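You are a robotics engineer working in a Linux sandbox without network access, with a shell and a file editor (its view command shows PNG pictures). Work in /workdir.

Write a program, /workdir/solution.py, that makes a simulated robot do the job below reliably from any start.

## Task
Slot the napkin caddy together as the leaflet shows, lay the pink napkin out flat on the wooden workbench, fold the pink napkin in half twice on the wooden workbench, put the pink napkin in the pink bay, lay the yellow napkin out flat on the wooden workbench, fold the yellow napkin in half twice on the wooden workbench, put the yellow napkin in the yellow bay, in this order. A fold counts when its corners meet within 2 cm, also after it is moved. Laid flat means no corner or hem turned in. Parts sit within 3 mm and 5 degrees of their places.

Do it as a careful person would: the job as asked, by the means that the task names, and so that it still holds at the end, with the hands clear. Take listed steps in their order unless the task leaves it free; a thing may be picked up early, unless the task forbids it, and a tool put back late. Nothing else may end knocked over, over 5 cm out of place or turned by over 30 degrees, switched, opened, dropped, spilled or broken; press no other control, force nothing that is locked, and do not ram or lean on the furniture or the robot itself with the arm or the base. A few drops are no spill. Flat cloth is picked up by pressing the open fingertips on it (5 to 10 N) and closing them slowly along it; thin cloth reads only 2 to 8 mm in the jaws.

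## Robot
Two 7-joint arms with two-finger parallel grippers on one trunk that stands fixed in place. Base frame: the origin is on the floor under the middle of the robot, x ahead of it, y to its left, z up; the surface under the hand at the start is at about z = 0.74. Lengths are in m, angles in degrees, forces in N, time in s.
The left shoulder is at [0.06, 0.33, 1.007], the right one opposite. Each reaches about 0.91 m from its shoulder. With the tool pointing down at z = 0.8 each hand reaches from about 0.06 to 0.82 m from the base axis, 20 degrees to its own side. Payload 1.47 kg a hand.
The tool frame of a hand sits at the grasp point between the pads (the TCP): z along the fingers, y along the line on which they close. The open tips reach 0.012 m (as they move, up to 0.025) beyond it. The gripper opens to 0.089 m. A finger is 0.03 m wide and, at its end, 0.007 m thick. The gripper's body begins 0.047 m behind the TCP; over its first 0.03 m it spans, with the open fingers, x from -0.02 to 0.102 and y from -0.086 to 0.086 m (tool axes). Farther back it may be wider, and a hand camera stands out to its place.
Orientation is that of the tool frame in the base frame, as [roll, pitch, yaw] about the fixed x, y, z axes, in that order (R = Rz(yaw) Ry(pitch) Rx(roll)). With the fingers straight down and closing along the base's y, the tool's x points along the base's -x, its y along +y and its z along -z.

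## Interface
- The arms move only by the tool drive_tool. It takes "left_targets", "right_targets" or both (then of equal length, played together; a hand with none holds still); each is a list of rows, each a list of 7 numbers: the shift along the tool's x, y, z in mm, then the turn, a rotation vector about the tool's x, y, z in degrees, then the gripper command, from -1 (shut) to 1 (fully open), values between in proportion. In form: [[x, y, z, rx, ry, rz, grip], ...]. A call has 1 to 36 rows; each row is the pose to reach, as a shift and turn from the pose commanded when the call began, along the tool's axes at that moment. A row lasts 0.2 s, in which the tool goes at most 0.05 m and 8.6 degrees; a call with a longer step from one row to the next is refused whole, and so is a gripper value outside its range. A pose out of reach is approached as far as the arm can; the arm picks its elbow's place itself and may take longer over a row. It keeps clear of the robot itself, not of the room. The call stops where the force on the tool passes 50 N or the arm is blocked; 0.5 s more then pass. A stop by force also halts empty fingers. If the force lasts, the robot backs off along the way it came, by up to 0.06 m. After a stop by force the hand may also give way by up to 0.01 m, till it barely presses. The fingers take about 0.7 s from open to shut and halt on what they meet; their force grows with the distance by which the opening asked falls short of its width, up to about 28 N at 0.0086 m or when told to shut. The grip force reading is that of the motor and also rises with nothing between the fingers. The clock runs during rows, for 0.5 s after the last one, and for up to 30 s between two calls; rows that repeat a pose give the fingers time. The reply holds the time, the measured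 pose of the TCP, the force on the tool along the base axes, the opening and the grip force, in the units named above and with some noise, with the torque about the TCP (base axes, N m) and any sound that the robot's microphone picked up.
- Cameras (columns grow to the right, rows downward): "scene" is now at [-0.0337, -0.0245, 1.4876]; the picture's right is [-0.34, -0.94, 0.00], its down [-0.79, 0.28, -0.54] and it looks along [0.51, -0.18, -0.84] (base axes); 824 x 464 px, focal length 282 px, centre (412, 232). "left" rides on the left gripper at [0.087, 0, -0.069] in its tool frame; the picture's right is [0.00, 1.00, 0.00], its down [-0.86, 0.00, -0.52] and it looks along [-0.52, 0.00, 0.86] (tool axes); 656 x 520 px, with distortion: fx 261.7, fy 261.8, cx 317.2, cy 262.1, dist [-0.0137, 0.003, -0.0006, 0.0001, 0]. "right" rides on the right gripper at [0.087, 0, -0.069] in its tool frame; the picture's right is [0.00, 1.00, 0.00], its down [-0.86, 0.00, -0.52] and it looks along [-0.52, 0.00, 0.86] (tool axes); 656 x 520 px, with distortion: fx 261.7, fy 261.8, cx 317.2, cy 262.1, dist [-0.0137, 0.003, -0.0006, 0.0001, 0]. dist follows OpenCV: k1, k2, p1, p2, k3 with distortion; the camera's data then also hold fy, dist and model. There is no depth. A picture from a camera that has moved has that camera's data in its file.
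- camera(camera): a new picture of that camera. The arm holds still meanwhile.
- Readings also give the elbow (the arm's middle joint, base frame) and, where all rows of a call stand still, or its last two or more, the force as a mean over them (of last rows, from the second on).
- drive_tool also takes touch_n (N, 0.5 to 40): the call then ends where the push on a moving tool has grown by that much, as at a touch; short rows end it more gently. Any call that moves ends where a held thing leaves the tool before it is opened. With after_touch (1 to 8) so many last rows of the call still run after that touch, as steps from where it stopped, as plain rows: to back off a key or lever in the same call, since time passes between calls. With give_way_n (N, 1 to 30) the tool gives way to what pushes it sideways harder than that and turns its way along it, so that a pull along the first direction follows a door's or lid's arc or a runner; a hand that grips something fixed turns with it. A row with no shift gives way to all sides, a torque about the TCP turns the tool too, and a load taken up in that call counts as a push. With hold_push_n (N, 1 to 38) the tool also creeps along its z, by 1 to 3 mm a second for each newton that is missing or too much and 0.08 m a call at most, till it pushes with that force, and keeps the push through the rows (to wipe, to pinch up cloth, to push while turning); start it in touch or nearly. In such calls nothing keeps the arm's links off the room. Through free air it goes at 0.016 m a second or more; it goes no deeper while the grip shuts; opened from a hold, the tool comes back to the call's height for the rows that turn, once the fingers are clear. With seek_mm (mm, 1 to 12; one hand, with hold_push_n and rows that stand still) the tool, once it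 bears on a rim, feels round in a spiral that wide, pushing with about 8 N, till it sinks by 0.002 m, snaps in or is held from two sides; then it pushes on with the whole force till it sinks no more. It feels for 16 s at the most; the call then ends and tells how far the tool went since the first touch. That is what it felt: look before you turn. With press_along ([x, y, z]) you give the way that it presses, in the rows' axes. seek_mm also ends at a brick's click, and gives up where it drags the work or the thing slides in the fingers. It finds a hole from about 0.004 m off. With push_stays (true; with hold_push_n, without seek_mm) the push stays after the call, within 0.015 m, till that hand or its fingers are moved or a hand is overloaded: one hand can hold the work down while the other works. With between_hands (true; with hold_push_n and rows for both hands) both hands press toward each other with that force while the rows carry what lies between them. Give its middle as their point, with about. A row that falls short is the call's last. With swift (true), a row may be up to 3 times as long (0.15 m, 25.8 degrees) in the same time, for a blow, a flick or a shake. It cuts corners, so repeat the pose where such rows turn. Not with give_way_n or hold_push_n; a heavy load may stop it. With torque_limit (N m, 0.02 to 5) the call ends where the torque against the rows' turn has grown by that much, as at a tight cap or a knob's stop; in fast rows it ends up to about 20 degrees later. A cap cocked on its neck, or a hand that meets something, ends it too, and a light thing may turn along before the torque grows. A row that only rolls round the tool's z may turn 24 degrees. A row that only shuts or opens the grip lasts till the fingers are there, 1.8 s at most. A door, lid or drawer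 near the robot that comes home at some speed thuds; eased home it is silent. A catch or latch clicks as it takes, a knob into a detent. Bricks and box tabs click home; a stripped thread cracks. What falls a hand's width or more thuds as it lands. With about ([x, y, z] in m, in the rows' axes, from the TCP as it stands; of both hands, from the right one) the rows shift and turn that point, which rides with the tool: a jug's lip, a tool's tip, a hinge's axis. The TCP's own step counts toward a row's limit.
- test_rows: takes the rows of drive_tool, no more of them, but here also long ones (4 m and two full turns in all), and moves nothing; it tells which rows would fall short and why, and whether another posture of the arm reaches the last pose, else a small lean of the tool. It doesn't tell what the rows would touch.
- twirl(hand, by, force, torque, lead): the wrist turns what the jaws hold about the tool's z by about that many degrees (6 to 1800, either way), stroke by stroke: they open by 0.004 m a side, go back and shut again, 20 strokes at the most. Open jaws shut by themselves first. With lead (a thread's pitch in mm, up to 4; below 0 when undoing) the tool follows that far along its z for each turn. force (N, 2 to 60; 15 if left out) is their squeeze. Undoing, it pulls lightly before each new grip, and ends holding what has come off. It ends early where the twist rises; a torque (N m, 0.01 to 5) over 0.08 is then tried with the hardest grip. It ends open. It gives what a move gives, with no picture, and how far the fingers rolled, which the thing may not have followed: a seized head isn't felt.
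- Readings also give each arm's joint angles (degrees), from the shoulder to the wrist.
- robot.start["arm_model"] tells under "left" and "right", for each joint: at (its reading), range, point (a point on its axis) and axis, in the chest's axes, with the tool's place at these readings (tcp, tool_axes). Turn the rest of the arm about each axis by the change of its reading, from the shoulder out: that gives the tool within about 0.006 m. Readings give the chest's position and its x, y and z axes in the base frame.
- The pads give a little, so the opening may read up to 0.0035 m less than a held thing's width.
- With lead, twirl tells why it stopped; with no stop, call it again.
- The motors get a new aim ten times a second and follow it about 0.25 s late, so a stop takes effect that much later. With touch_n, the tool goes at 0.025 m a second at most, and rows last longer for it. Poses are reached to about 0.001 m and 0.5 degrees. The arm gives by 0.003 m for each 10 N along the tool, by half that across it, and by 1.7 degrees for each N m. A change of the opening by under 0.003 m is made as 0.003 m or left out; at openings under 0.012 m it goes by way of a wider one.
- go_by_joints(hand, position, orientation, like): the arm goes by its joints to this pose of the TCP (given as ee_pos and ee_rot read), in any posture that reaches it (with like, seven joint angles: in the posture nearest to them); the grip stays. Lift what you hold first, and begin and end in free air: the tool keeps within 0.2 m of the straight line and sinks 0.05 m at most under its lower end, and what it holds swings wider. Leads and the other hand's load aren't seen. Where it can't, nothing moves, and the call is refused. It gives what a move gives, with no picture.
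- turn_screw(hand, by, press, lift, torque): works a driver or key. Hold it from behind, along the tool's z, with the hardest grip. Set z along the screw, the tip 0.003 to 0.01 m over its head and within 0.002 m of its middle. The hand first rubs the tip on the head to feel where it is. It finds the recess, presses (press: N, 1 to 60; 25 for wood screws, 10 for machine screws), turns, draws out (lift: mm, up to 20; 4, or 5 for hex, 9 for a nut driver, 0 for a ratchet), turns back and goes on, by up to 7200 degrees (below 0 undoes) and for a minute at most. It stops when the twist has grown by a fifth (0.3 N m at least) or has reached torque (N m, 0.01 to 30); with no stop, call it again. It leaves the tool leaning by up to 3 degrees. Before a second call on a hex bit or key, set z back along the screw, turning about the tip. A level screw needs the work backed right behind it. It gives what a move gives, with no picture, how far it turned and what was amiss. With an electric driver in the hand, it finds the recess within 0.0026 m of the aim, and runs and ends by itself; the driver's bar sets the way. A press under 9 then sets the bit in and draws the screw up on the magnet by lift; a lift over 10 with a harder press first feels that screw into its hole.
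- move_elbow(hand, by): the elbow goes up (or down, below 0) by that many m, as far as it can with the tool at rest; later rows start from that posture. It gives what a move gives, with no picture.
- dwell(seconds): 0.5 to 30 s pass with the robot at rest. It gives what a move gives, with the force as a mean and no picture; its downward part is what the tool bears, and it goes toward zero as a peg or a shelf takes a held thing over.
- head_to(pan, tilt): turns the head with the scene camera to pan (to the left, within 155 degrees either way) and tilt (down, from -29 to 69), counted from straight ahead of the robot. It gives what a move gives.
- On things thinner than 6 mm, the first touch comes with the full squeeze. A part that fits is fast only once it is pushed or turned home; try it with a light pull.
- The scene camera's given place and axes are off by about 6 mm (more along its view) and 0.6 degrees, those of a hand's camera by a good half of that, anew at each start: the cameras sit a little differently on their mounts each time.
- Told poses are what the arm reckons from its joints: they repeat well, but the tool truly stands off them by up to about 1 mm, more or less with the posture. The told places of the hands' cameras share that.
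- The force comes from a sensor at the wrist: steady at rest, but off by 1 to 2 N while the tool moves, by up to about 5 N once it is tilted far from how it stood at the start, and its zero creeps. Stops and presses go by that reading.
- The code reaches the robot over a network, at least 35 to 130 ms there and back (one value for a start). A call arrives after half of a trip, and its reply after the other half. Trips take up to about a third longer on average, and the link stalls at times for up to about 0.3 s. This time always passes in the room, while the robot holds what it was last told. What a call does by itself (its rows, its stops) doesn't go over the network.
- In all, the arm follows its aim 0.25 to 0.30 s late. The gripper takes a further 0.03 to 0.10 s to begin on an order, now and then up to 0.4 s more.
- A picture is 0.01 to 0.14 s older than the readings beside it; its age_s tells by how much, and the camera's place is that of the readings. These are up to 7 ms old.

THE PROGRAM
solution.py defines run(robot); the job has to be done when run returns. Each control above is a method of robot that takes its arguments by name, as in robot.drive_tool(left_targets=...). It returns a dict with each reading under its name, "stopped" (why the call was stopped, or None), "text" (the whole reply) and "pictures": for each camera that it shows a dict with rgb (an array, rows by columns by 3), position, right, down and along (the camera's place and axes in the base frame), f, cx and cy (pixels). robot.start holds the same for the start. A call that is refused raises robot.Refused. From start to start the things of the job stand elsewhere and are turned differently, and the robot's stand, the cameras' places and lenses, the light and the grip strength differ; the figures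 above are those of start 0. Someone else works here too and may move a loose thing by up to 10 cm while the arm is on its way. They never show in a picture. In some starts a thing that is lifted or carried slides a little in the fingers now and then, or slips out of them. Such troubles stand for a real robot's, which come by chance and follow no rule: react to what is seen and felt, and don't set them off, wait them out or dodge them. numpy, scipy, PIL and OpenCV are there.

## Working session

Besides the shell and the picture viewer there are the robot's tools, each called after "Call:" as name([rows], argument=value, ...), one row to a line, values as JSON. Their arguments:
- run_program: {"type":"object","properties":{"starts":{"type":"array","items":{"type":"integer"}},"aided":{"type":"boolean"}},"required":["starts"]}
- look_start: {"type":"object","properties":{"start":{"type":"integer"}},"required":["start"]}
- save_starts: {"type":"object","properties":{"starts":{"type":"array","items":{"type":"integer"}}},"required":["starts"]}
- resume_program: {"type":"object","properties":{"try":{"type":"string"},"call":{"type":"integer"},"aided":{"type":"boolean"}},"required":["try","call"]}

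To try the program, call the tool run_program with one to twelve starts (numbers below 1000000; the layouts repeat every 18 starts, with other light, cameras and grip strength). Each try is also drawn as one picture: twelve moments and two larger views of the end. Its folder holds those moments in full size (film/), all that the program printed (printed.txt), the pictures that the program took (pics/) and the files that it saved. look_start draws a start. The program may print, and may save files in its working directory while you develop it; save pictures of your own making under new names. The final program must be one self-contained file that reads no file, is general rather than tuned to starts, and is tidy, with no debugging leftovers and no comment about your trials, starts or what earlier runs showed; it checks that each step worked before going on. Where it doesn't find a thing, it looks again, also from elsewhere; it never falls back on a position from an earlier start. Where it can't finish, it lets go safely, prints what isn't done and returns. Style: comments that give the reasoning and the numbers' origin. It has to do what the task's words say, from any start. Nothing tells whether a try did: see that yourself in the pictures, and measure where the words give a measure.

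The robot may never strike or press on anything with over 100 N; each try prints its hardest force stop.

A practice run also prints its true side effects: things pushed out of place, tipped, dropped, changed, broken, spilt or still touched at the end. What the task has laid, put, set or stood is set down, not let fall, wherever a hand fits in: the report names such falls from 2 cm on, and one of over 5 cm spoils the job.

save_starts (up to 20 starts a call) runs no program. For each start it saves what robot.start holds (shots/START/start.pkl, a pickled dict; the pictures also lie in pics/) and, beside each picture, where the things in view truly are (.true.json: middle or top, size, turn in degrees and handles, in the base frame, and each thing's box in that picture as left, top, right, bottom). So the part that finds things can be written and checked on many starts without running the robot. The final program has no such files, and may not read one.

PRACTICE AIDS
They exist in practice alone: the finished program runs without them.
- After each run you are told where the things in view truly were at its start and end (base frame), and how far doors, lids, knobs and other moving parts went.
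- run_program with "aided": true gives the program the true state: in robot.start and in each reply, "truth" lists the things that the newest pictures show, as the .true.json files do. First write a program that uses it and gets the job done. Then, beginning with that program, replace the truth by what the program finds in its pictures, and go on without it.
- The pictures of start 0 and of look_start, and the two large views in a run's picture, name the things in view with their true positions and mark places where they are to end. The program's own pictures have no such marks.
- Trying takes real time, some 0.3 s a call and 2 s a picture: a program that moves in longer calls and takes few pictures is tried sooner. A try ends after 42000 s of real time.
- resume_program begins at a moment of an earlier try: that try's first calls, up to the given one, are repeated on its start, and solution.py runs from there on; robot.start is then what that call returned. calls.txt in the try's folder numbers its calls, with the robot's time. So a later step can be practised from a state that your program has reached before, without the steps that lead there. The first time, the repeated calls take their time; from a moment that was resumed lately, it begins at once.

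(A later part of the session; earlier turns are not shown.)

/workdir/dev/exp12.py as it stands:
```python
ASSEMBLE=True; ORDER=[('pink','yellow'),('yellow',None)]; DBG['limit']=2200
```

```bash
cd /workdir && wc -l dev/p*.py dev/dbg.py dev/exp12.py && cat dev/p1_core.py dev/p2_camera.py
```

```text
   172 dev/p1_core.py
   128 dev/p2_camera.py
    86 dev/p3_hands.py
   174 dev/p4_shapes.py
   345 dev/p5_assembly.py
   171 dev/p6_outline.py
   286 dev/p7_cloth.py
   401 dev/p7_flatten.py
   200 dev/p8_fold.py
    46 dev/p9_run.py
    45 dev/dbg.py
     1 dev/exp12.py
  2055 total
import itertools

import cv2
import numpy as np
from scipy import ndimage
from scipy.optimize import least_squares
from scipy.spatial import cKDTree
from scipy.spatial.transform import Rotation

HANDS = ("left", "right")
SHOULDER = {"left": np.array([0.06, 0.33]), "right": np.array([0.06, -0.33])}
FULL_GAP = 0.089                            # the gripper's widest opening
TIP_REACH = 0.025                           # beyond the TCP, at all openings up to 0.04
CAMERA_IN_TOOL = np.array([0.087, 0.0, -0.069])
FINGERS_DOWN = np.diag([-1.0, 1.0, -1.0])   # tool axes at yaw 0: the camera is on the robot's side
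KEEP = np.nan                               # in a pose: leave this number as it is


class Failed(Exception):
    """A step that could not be done; the message says which."""


def unit(v):
    return np.asarray(v, float) / max(np.linalg.norm(v), 1e-12)


def heading(v):
    return np.degrees(np.arctan2(v[1], v[0]))


def direction(degrees):
    return np.array([np.cos(np.radians(degrees)), np.sin(np.radians(degrees))])


def wrap(degrees, period=360.0):
    return (degrees + period / 2) % period - period / 2


def turn_z(degrees):
    return Rotation.from_euler("z", degrees, degrees=True).as_matrix()


def pose(xy=(KEEP, KEEP), z=KEEP, yaw=KEEP, pitch=KEEP, roll=KEEP, gap=KEEP):
    """A hand's pose as 7 numbers. Yaw is not wrapped, so that it also tells the wrist's winding;
    pitch leans the fingers to the camera's side, roll along the closing line; gap 0 is shut."""
    return np.array([xy[0], xy[1], z, yaw, pitch, roll, gap], float)


def tool_axes(q):
    return Rotation.from_euler("ZYX", [q[3], q[4], -q[5]], degrees=True).as_matrix() @ FINGERS_DOWN


def wrist_middle(hand, xy):
    """The yaw at which the last joint is in the middle of its range: camera away from the shoulder."""
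    return heading(np.asarray(xy[:2]) - SHOULDER[hand]) + (180.0 if hand == "left" else -180.0)


class Arms:
    """Moves the hands through poses in the base frame and keeps the newest readings."""

    def __init__(self, robot):
        self.robot = robot
        self.reading = robot.start if "left_ee_pos" in robot.start else robot.dwell(seconds=0.5)
        self.gap = {h: self.opening(h) * (self.opening(h) > 0.012) for h in HANDS}
        self.aim = {h: self.at(h) for h in HANDS}

    def opening(self, hand):
        return self.reading[hand + "_opening"]

    def force(self, hand):
        return np.array(self.reading.get(hand + "_mean force", self.reading[hand + "_contact_force"]))

    def torque(self, hand):
        return np.array(self.reading[hand + "_ft_torque"])

    def axes(self, hand):
        return Rotation.from_euler("xyz", self.reading[hand + "_ee_rot"], degrees=True).as_matrix()

    def at(self, hand):
        """The measured pose, with the yaw unwrapped by the last joint's angle."""
        place = np.array(self.reading[hand + "_ee_pos"])
        yaw, pitch, roll = Rotation.from_matrix(self.axes(hand) @ FINGERS_DOWN).as_euler("ZYX", degrees=True)
        wrist = self.reading[hand + "_joint angles"][6]
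        near = wrist_middle(hand, place) + (wrist if hand == "left" else -wrist)
        return pose(place, place[2], near + wrap(yaw - near), pitch, -roll, self.gap[hand])

    def arrived(self, hand, planned=None):
        """Keeps track of the commanded pose, from which rows count. The tool lands up to 0.5 mm and
        0.25 degrees beside it, anew each time, so the readings only correct it by a third."""
        self.aim[hand] = self.at(hand)
        if planned is not None:
            off = self.aim[hand] - planned
            if np.abs(off[:3]).max() < 0.0015 and np.abs(off[3:6]).max() < 0.7:
                self.aim[hand] = planned + off / 3

    def rows(self, hand, poses):
        origin, axes = self.aim[hand][:3], tool_axes(self.aim[hand])
        return [[*(axes.T @ (q[:3] - origin) * 1000),
                 *Rotation.from_matrix(axes.T @ tool_axes(q)).as_rotvec(degrees=True),
                 float(np.clip(2 * q[6] / FULL_GAP - 1, -1, 1))] for q in poses]

    def sample(self, paths, step, turn):
        """Cuts the hands' paths into rows that are played together. The gap changes at the
        start of a leg, since in-between openings under 12 mm make the fingers open again."""
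        last = {h: self.aim[h] for h in paths}
        samples = {h: [] for h in paths}
        for leg in zip(*paths.values()):
            goal = {h: np.where(np.isnan(q), last[h], q) for h, q in zip(paths, leg)}
            change = [goal[h] - last[h] for h in paths]
            count = max(max(np.linalg.norm(d[:3]) / step, np.linalg.norm(d[3:6]) / turn) for d in change)
            count = max(1, int(np.ceil(count - 1e-6)))
            for h in paths:
                part = np.linspace(last[h], goal[h], count + 1)[1:]
                part[:, 6] = goal[h][6]
                samples[h].extend(part)
            last = goal
        return samples

    def move(self, paths, step=0.04, turn=7.0, again=True, **options):
        """Plays {hand: [poses]}; step and turn are per row of 0.2 s. Returns why it stopped, or None."""
        samples = self.sample(paths, step, turn)
        total = len(next(iter(samples.values())))
        # A call has 36 rows, and its rotation vectors are only safe up to half a turn.
        chunk = 36 if turn <= 8 else 7
        for first in range(0, total, chunk):
            part = {h: samples[h][first:first + chunk] for h in paths}
            self.reading = self.robot.drive_tool(**{h + "_targets": self.rows(h, part[h]) for h in paths}, **options)
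            for h in paths:
                self.gap[h] = part[h][-1][6]
                self.arrived(h, None if self.reading["stopped"] else part[h][-1])
            if self.reading["stopped"]:
                return self.reading["stopped"]
        # After a press the commanded pose lies some mm inside the work, so the next move falls short once.
        ends = {h: [samples[h][-1]] for h in paths}
        if again and not options and any(np.linalg.norm(self.aim[h][:3] - ends[h][0][:3]) > 0.003 for h in paths):
            return self.move(ends, again=False)
        return None

    def go(self, hand, *poses, **options):
        return self.move({hand: poses}, **options)

    def shift(self, hand, by, **options):
        goal = self.aim[hand].copy()
        goal[:3] += by
        return self.go(hand, goal, **options)

    def still(self, gaps, **options):
        """Rows that stand still and only set the gaps: {hand: [gap, ...]}."""
        rows = {h + "_targets": [[0] * 6 + [float(np.clip(2 * g / FULL_GAP - 1, -1, 1))] for g in gaps[h]] for h in gaps}
        self.reading = self.robot.drive_tool(**rows, **options)
        for h in gaps:
            self.gap[h] = self.aim[h][6] = gaps[h][-1]
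            self.arrived(h, None if options else self.aim[h])
        return self.reading["stopped"]

    def swing(self, hand, goal):
        """To a pose by the joints, elbow straight up. Rows alone let the elbow wander, and near the
        shoulder that can leave the first joint at its end."""
        mirror = 1 if hand == "right" else -1
        like = [mirror * heading(goal[:2] - SHOULDER[hand]), 20, 0, 100, 0, 70, mirror * (wrist_middle(hand, goal) - goal[3])]
        turn = Rotation.from_matrix(tool_axes(goal)).as_euler("xyz", degrees=True)
        try:
            self.reading = self.robot.go_by_joints(hand=hand, position=goal[:3].tolist(), orientation=turn.tolist(), like=like)
            self.arrived(hand, np.append(goal[:6], self.gap[hand]))
        except self.robot.Refused:
            self.go(hand, goal)

    def rest(self, seconds=0.5):
        self.reading = self.robot.dwell(seconds=seconds)

    def picture(self, camera):
        return self.robot.camera(camera=camera)["pictures"][camera]


class Frame:
    """A rigid placement: an origin and three axes (columns) in the base frame."""

    def __init__(self, origin, axes):
        self.origin, self.axes = np.array(origin, float), axes

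    @classmethod
    def level(cls, xy, z, yaw):
        return cls([xy[0], xy[1], z], turn_z(yaw))

    @property
    def xy(self):
        return self.origin[:2]

    @property
    def yaw(self):
        return heading(self.axes[:, 0])

    def out(self, local):
        return self.origin + np.asarray(local, float) @ self.axes.T

    def into(self, points):
        return (np.asarray(points, float) - self.origin) @ self.axes

    def nudged(self, six):
        """Shifted (mm) and turned (degrees) along and about its own axes."""
        return Frame(self.out(np.asarray(six[:3]) / 1000), self.axes @ Rotation.from_rotvec(six[3:], degrees=True).as_matrix())

    def carried(self, before, after):
        """Where this frame gets to if it rides on something that goes from before to after."""
        return Frame(after.out(before.into(self.origin)), after.axes @ before.axes.T @ self.axes)


class View:
    """One picture with its camera: maps between base-frame points and pixels."""

    def __init__(self, picture, camera="scene", mount=np.zeros(6)):
        self.rgb, self.camera = picture["rgb"], camera
        axes = np.column_stack([picture["right"], picture["down"], picture["along"]])
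        self.told = Frame(picture["position"], Rotation.from_matrix(axes).as_matrix())
        self.frame = self.told.nudged(mount)
        self.lens = np.array([[picture["f"], 0, picture["cx"]], [0, picture.get("fy", picture["f"]), picture["cy"]], [0, 0, 1]])
        self.dist = np.array(picture.get("dist", np.zeros(5)), float)
        self.smooth = cv2.GaussianBlur(self.rgb.astype(np.float32), (0, 0), 0.7)
        self.wood = wood_hue(self.rgb)

    def project(self, points):
        local = self.frame.into(points)
        depth = np.maximum(local[..., 2], 1e-4)
        x, y = np.clip(local[..., 0] / depth, -2, 2), np.clip(local[..., 1] / depth, -2, 2)
        k1, k2, p1, p2, k3 = self.dist
        r2 = x * x + y * y
        radial = 1 + r2 * (k1 + r2 * (k2 + r2 * k3))
        u = x * radial + 2 * p1 * x * y + p2 * (r2 + 2 * x * x)
        v = y * radial + p1 * (r2 + 2 * y * y) + 2 * p2 * x * y
        return np.stack([u * self.lens[0, 0] + self.lens[0, 2], v * self.lens[1, 1] + self.lens[1, 2]], -1)

    def sees(self, pixels):
        """True where a pixel is in the picture and clear of the hand's own wide-open fingers."""
        u, v = pixels[..., 0], pixels[..., 1]
        inside = (u > 1) & (v > 1) & (u < self.rgb.shape[1] - 2) & (v < self.rgb.shape[0] - 2)
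        if self.camera == "scene":
            return inside
        # The open fingers rise from row 440 to row 295, 85 to 190 px either side of the middle.
        side = np.abs(u - self.lens[0, 2])
        return inside & (v < 440) & ((v < 290) | (side < 75) | (side > 150 + 1.1 * (v - 290)))

    def rays(self, pixels):
        flat = cv2.undistortPoints(np.asarray(pixels, float).reshape(-1, 1, 2), self.lens, self.dist).reshape(-1, 2)
        return np.column_stack([flat, np.ones(len(flat))]) @ self.frame.axes.T

    def on_plane(self, pixels, z):
        rays = self.rays(pixels)
        return self.frame.origin + rays * ((z - self.frame.origin[2]) / rays[:, 2])[:, None]


class TopView:
    """A picture redrawn as a map of a level plane: rows run along x, columns along y."""

    def __init__(self, view, centre, half, z, cell=0.001):
        self.view, self.cell, self.z = view, cell, z
        self.corner = np.asarray(centre[:2]) - half
        count = (2 * np.broadcast_to(half, 2) / cell).astype(int)
        grid = self.place(np.moveaxis(np.indices(count), 0, -1))
        pixels = view.project(np.dstack([grid, np.full(count, z)])).astype(np.float32)
        self.rgb = cv2.remap(view.rgb, pixels[..., 0], pixels[..., 1], cv2.INTER_CUBIC)
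        self.seen = view.sees(pixels)
        self.wood = view.wood
        self.grid = grid

    def place(self, cells):
        return self.corner + np.asarray(cells) * self.cell

    def sample(self, image, places):
        cells = (np.asarray(places) - self.corner) / self.cell
        return ndimage.map_coordinates(image.astype(np.float32), np.moveaxis(cells, -1, 0), order=1)


def hues(rgb, blur=0.8):
    """Log ratios red/green and green/blue: shade leaves them alone, a colour cast only shifts them."""
    logs = np.log(cv2.GaussianBlur(rgb.astype(np.float32), (0, 0), blur) + 4.0)
    return logs[..., 0] - logs[..., 1], logs[..., 1] - logs[..., 2]


def wood_hue(rgb):
    """The bench's two ratios and its brightness in this picture; it is the commonest tan thing in view."""
    red, green = hues(rgb)
    tan = (red > 0.05) & (red < 0.4) & (green > 0.18) & (green < 0.58) & (rgb.max(2) > 60)
    if tan.sum() < 500:
        return 0.2, 0.37, 130.0
    return np.median(red[tan]), np.median(green[tan]), np.median(rgb[..., 1][tan])


def colour_masks(rgb, wood):
    """Sorts pixels by their ratios, counted from the bench's: pink is at (+0.4, -0.55), yellow at
    (0, +0.5), teal at (-1, -0.3), white and grey at (-0.18, -0.31). The cuts lie half way."""
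    red, green = hues(rgb)
    red, green, light = red - wood[0], green - wood[1], rgb[..., 1] / wood[2]
    lit = rgb.max(2) > 30
    plain = lit & (np.abs(red + 0.18) < 0.13) & (np.abs(green + 0.33) < 0.17)
    return {"pink": lit & (red - green > 0.45) & (red > 0.08),
            "yellow": lit & (red - green < -0.25) & (red > -0.2) & (green > 0.22),
            "teal": lit & (red < -0.55) & (green < 0),
            "wood": lit & (np.abs(red) < 0.13) & (np.abs(green) < 0.17),
            "white": plain & (light > 0.95),
            "grey": plain & (light <= 0.95)}
```

```bash
cd /workdir && cat dev/p3_hands.py dev/p6_outline.py
```

```text
BENCH = 0.74
TRAVEL_Z = 0.93             # a board in the hand then clears the divider's top (0.848) by 15 mm
PARKING = {"left": pose((0.27, 0.47), 1.0, 110.0, 0, 0), "right": pose((0.27, -0.55), 1.0, -110.0, 0, 0)}


def other(hand):
    return HANDS[hand == "left"]


def reach_left(hand, q):
    """Metres of reach to spare. From the arm model: the wrist's centre is 0.247 behind the TCP and
    0.076 beside the tool's axis, and upper arm and forearm span 0.645."""
    along = tool_axes(q)[:, 2]
    wrist = q[:3] - 0.247 * along - [*SHOULDER[hand], 1.007]
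    return 0.645 - np.hypot(np.linalg.norm(wrist - (wrist @ along) * along) - 0.076, wrist @ along)


def room_left(hand, q):
    """Metres to spare toward the shoulder: the elbow folds no further than to 0.18 from it at the
    bench's level, and to 0.12 at 0.3 above."""
    wrist = q[:2] - 0.247 * tool_axes(q)[:2, 2]
    return np.linalg.norm(wrist - SHOULDER[hand]) - np.interp(q[2], (0.766, 1.05), (0.18, 0.12))


def reachable(hand, q, room=0.005):
    return reach_left(hand, q) > 0.008 and room_left(hand, q) > room and abs(q[3] - wrist_middle(hand, q)) < 168


def wound(hand, xy, yaw, period=360.0):
    """Of the yaws that differ by whole periods, the one that leaves the wrist most room."""
    middle = wrist_middle(hand, xy)
    return middle + wrap(yaw - middle, period)


def look_pose(hand, xy, height, yaw, pitch=13.0):
    """The camera above a place, or as near to that as the arm gets. Leaning by 13 degrees puts
    the place in the middle of that part of the picture which the fingers leave free."""
    q = pose(xy, BENCH + height, yaw, pitch, 0, FULL_GAP)
    q[:3] -= tool_axes(q) @ CAMERA_IN_TOOL
    while reach_left(hand, q) < 0.015:
        q[:2] += 0.01 * unit(SHOULDER[hand] - q[:2])
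    while room_left(hand, q) < 0.01:
        q[0] += 0.01
    return q


class Worker(Arms):
    """The arms with their cameras, and what has been learnt about the bench so far."""

    def __init__(self, robot):
        super().__init__(robot)
        self.mounts = {camera: np.zeros(6) for camera in (*HANDS, "scene")}
        self.parked = set()
        self.caddy = None
        self.last_seen = {}

    def tool(self, hand):
        return Frame(self.at(hand)[:3], self.axes(hand))

    def view(self, camera):
        return View(self.picture(camera), camera, self.mounts[camera])

    def travel(self, goals, height=TRAVEL_Z):
        """Empty hands go up, across and down to {hand: pose}."""
        self.parked -= set(goals)
        far = [h for h, q in goals.items() if np.linalg.norm(q[:2] - self.aim[h][:2]) > 0.1 or abs(q[3] - self.aim[h][3]) > 40]
        low = [h for h in goals if self.aim[h][2] < (height if h in far else min(height, goals[h][2])) - 0.01]
        if low:
            self.move({h: [pose(z=height)] for h in low})
        for h in far:
            self.swing(h, np.where(np.arange(7) == 2, max(height, goals[h][2]), goals[h]))
        return self.move({h: [pose(q, max(q[2], self.aim[h][2]), *q[3:]), q, q] for h, q in goals.items()})

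    def park(self, *hands):
        goals = {h: PARKING[h] for h in hands if h not in self.parked}
        if goals:
            self.travel(goals)
            self.parked |= set(goals)

    def look(self, hand, xy, height, yaw, pitch=13.0):
        """A picture from above a place, with the other hand out of the way."""
        self.park(other(hand))
        self.travel({hand: look_pose(hand, xy, height, yaw, pitch)})
        return self.view(hand)


NAPKIN = 0.2555             # side of a napkin, measured on one lying flat
DOT_PITCH = 0.00884         # its dots form a square lattice that runs along the diagonals


def fit_line(points):
    """Middle, direction (first to last point) and scatter of a run of points."""
    middle = points.mean(0)
    _, spread, axes = np.linalg.svd(points - middle, full_matrices=False)
    along = axes[0] * np.sign(axes[0] @ (points[-1] - points[0]) or 1.0)
    return middle, along, spread[1] / np.sqrt(len(points))


def crossing(point_a, along_a, point_b, along_b):
    return point_a + along_a * np.linalg.lstsq(np.column_stack([along_a, -along_b]), point_b - point_a, rcond=None)[0][0]


class Outline:
    """A napkin's silhouette on a top view: points 1 mm apart, anticlockwise from above."""

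    def __init__(self, top, mask):
        self.top, self.mask = top, mask
        contour = max(cv2.findContours(mask.astype(np.uint8), cv2.RETR_EXTERNAL, cv2.CHAIN_APPROX_NONE)[0], key=len)
        points = top.place(ndimage.gaussian_filter1d(contour[:, 0, ::-1].astype(float), 1.2, axis=0, mode="wrap"))
        following = np.roll(points, -1, 0)
        area = np.sum(points[:, 0] * following[:, 1] - points[:, 1] * following[:, 0]) / 2
        points = points if area > 0 else points[::-1]
        loop = np.vstack([points, points[:1]])
        run = np.concatenate([[0], np.cumsum(np.linalg.norm(np.diff(loop, axis=0), axis=1))])
        self.points = np.column_stack([np.interp(np.arange(0, run[-1], 0.001), run, c) for c in loop.T])
        self.area = mask.sum() * top.cell ** 2
        self.middle = top.grid[mask].mean(0)
        red, green = hues(top.rgb, 0.6)
        self.dots = -np.abs(red - green)
        self.whole = not (ndimage.binary_dilation(mask, iterations=3) & ~top.seen).any()

    def run(self, start, stop):
        return self.points[np.arange(start, stop, 1 if stop > start else -1) % len(self.points)]

    def hem(self, index, reach=14):
        """The point of the outline at an index, and the outward normal there."""
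        middle, along, _ = fit_line(self.run(index - reach, index + reach + 1))
        return middle, np.array([along[1], -along[0]])

    def leaves(self, start, out):
        """Where a straight way from inside leaves the cloth."""
        way = start + np.arange(0, 0.25, 0.001)[:, None] * out
        return way[(self.top.sample(self.mask, way) > 0.5).argmin()]

    def touches(self, outline, within=0.015):
        return outline is not None and cKDTree(self.points).query(outline.points)[0].min() < within

    def rectangle(self):
        """The rectangle that the outline follows, with each side on the median of its stretch of
        outline. Returns its corners, anticlockwise, and how far each is from the cloth."""
        corners = cv2.boxPoints(cv2.minAreaRect(self.points.astype(np.float32) * 1000)).astype(float) / 1000
        corners = corners[np.argsort([heading(c - self.middle) for c in corners])]
        sides = []
        for a, b in zip(corners, np.roll(corners, -1, 0)):
            along, length = unit(b - a), np.linalg.norm(b - a)
            offset = self.points - a
            run, depth = offset @ along, offset @ [-along[1], along[0]]
            near = (np.abs(run / length - 0.5) < 0.38) & (depth < 0.03)
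            if near.sum() < 20:
                sides.append((a, along))
                continue
            line = cv2.fitLine(self.points[near].astype(np.float32) * 1000, cv2.DIST_L1, 0, 0.01, 0.001).ravel()
            sides.append((line[2:] / 1000, line[:2]))
        corners = np.array([crossing(*sides[k - 1], *sides[k]) for k in range(4)])
        return corners, cKDTree(self.points).query(corners)[0]

    def lattice(self, place, radius=0.011):
        """Direction (mod 90 degrees) and clearness of the dot lattice round a place."""
        offset = self.top.grid - place
        near = self.mask & (np.abs(offset).max(2) < 2.5 * radius)
        near &= ndimage.binary_erosion(self.mask, iterations=2)
        if near.sum() < 100:
            return 0.0, 0.0
        offset = offset[near]
        weight = np.exp(-(offset ** 2).sum(1) / (2 * radius ** 2))
        dots = self.dots[near] - np.average(self.dots[near], weights=weight)
        angles = np.arange(0, 180, 3.0)
        along = offset @ direction(angles)
        # A raised patch looks coarser and a sloping one finer, so three pitches are tried.
        waves = np.max([np.abs((weight * dots) @ np.exp(2j * np.pi * along / (DOT_PITCH * k))) for k in (0.88, 1.0, 1.12)], 0)
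        both = np.sqrt(waves[:30] * waves[30:]) / np.sqrt(weight.sum() * (weight * dots ** 2).sum())
        return angles[both.argmax()], both.max()

    def corners(self):
        """Every sharp bend of the outline, with how much it looks like a corner of the cloth itself."""
        back, ahead = np.roll(self.points, 25, 0) - self.points, np.roll(self.points, -25, 0) - self.points
        opening = np.degrees(np.arctan2(ahead[:, 0] * back[:, 1] - ahead[:, 1] * back[:, 0], (back * ahead).sum(1))) % 360
        smooth = ndimage.gaussian_filter1d(opening, 3, mode="wrap")
        found = []
        for index in np.flatnonzero((smooth == ndimage.minimum_filter1d(smooth, 41, mode="wrap")) & (smooth < 135)):
            first, second = fit_line(self.run(index - 10, index - 42)), fit_line(self.run(index + 10, index + 42))
            out = -unit(first[1] + second[1])
            near = self.run(index - 12, index + 13)
            index += int((near @ out).argmax()) - 12
            tip = self.points[index % len(self.points)]
            angle = np.degrees(np.arccos(np.clip(first[1] @ second[1], -1, 1)))
            rows, clear = self.lattice(tip - 0.024 * out)
            skew = [abs(wrap(heading(leg[1]) - rows - 45, 90)) for leg in (first, second)]
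            found.append(dict(index=index % len(self.points), tip=tip, out=out, angle=angle, skew=skew, clear=clear,
                              blunt=(crossing(*first[:2], *second[:2]) - tip) @ out, rough=max(first[2], second[2])))
        return found


def napkin_outline(view, colour, centre, half, z, allowed=None, cell=0.001, least=0.005):
    """The largest patch of a napkin's colour, with its white dots filled in; None if there is none."""
    top = TopView(view, centre, half, z, cell)
    mask = colour_masks(top.rgb, top.wood)[colour] & top.seen
    if allowed is not None:
        mask &= allowed(top.grid)
    mask = mask.astype(np.uint8)
    mask = cv2.morphologyEx(mask, cv2.MORPH_CLOSE, cv2.getStructuringElement(cv2.MORPH_ELLIPSE, (7, 7)))
    mask = cv2.morphologyEx(mask, cv2.MORPH_OPEN, np.ones((3, 3), np.uint8))
    labels, count = ndimage.label(mask)
    if count == 0:
        return None
    sizes = np.bincount(labels.ravel())[1:]
    if sizes.max() < least / top.cell ** 2:
        return None
    return Outline(top, ndimage.binary_fill_holes(labels == sizes.argmax() + 1))


class Rectangle:
    """A flat or folded napkin: its middle, its size along its axes, and their yaw nearest to a guess."""

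    def __init__(self, outline, yaw):
        corners, self.gaps = outline.rectangle()
        sides = np.roll(corners, -1, 0) - corners
        turns = np.array([wrap(heading(side) - yaw, 90) for side in sides])
        self.yaw = yaw + np.average(turns, weights=np.linalg.norm(sides, axis=1))
        self.ahead, self.left = direction(self.yaw), direction(self.yaw + 90)
        self.middle = corners.mean(0)
        axes = np.column_stack([self.ahead, self.left])
        self.size = 2 * np.abs((corners - self.middle) @ axes).mean(0)
        beyond = (np.abs((outline.points - self.middle) @ axes) - self.size / 2).max(1)
        self.bulge, self.dent = beyond.max(), -beyond.min()
        log('RECT', self.middle, round(self.yaw, 1), (self.size * 1000).round(1), (self.gaps * 1000).round(1), round(self.bulge * 1000, 1), round(self.dent * 1000, 1))

    def fits(self, size, under, over, rough):
        """True if no side is more than under or over a size, and the outline strays by no more than rough."""
        off = self.size - size
        return off.min() > -under and off.max() < over and max(self.gaps.max(), self.bulge, self.dent) < rough


def bench_edge(top, outward):
    """The edge of the bench's top that faces along a base axis, as a point and its outward normal, or None.
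    Red less blue is over twice as high on the wood as on the floor, also where the wood is overexposed."""
    masks = colour_masks(top.rgb, top.wood)
    warmth = ndimage.gaussian_filter(top.rgb[..., 0].astype(float) - top.rgb[..., 2], 1)
    labels, count = ndimage.label(top.seen & (warmth > 0.58 * np.median(warmth[masks["wood"] & top.seen])))
    if count == 0:
        return None
    bench = labels == np.bincount(labels.ravel())[1:].argmax() + 1
    depth = np.where(bench, top.grid @ outward, -np.inf)
    last = bench & (depth == depth.max(np.abs(outward).argmax(), keepdims=True))
    hidden = ndimage.binary_opening(masks["pink"] | masks["yellow"]) | ~top.seen
    points = top.grid[last & ~ndimage.binary_dilation(hidden, iterations=4, border_value=1)]
    inliers = points
    for tolerance in (0.01, 0.004, 0.002):
        if len(inliers) < 50:
            return None
        line = cv2.fitLine(inliers.astype(np.float32) * 1000, cv2.DIST_L1, 0, 0.01, 0.001).ravel().astype(float)
        point, normal = line[2:] / 1000, np.array([line[1], -line[0]])
        inliers = points[np.abs((points - point) @ normal) < tolerance]
    normal *= np.sign(normal @ outward)
    return (point + top.cell / 2 * normal, normal) if normal @ outward > 0.95 and len(inliers) > len(points) / 2 else None
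```

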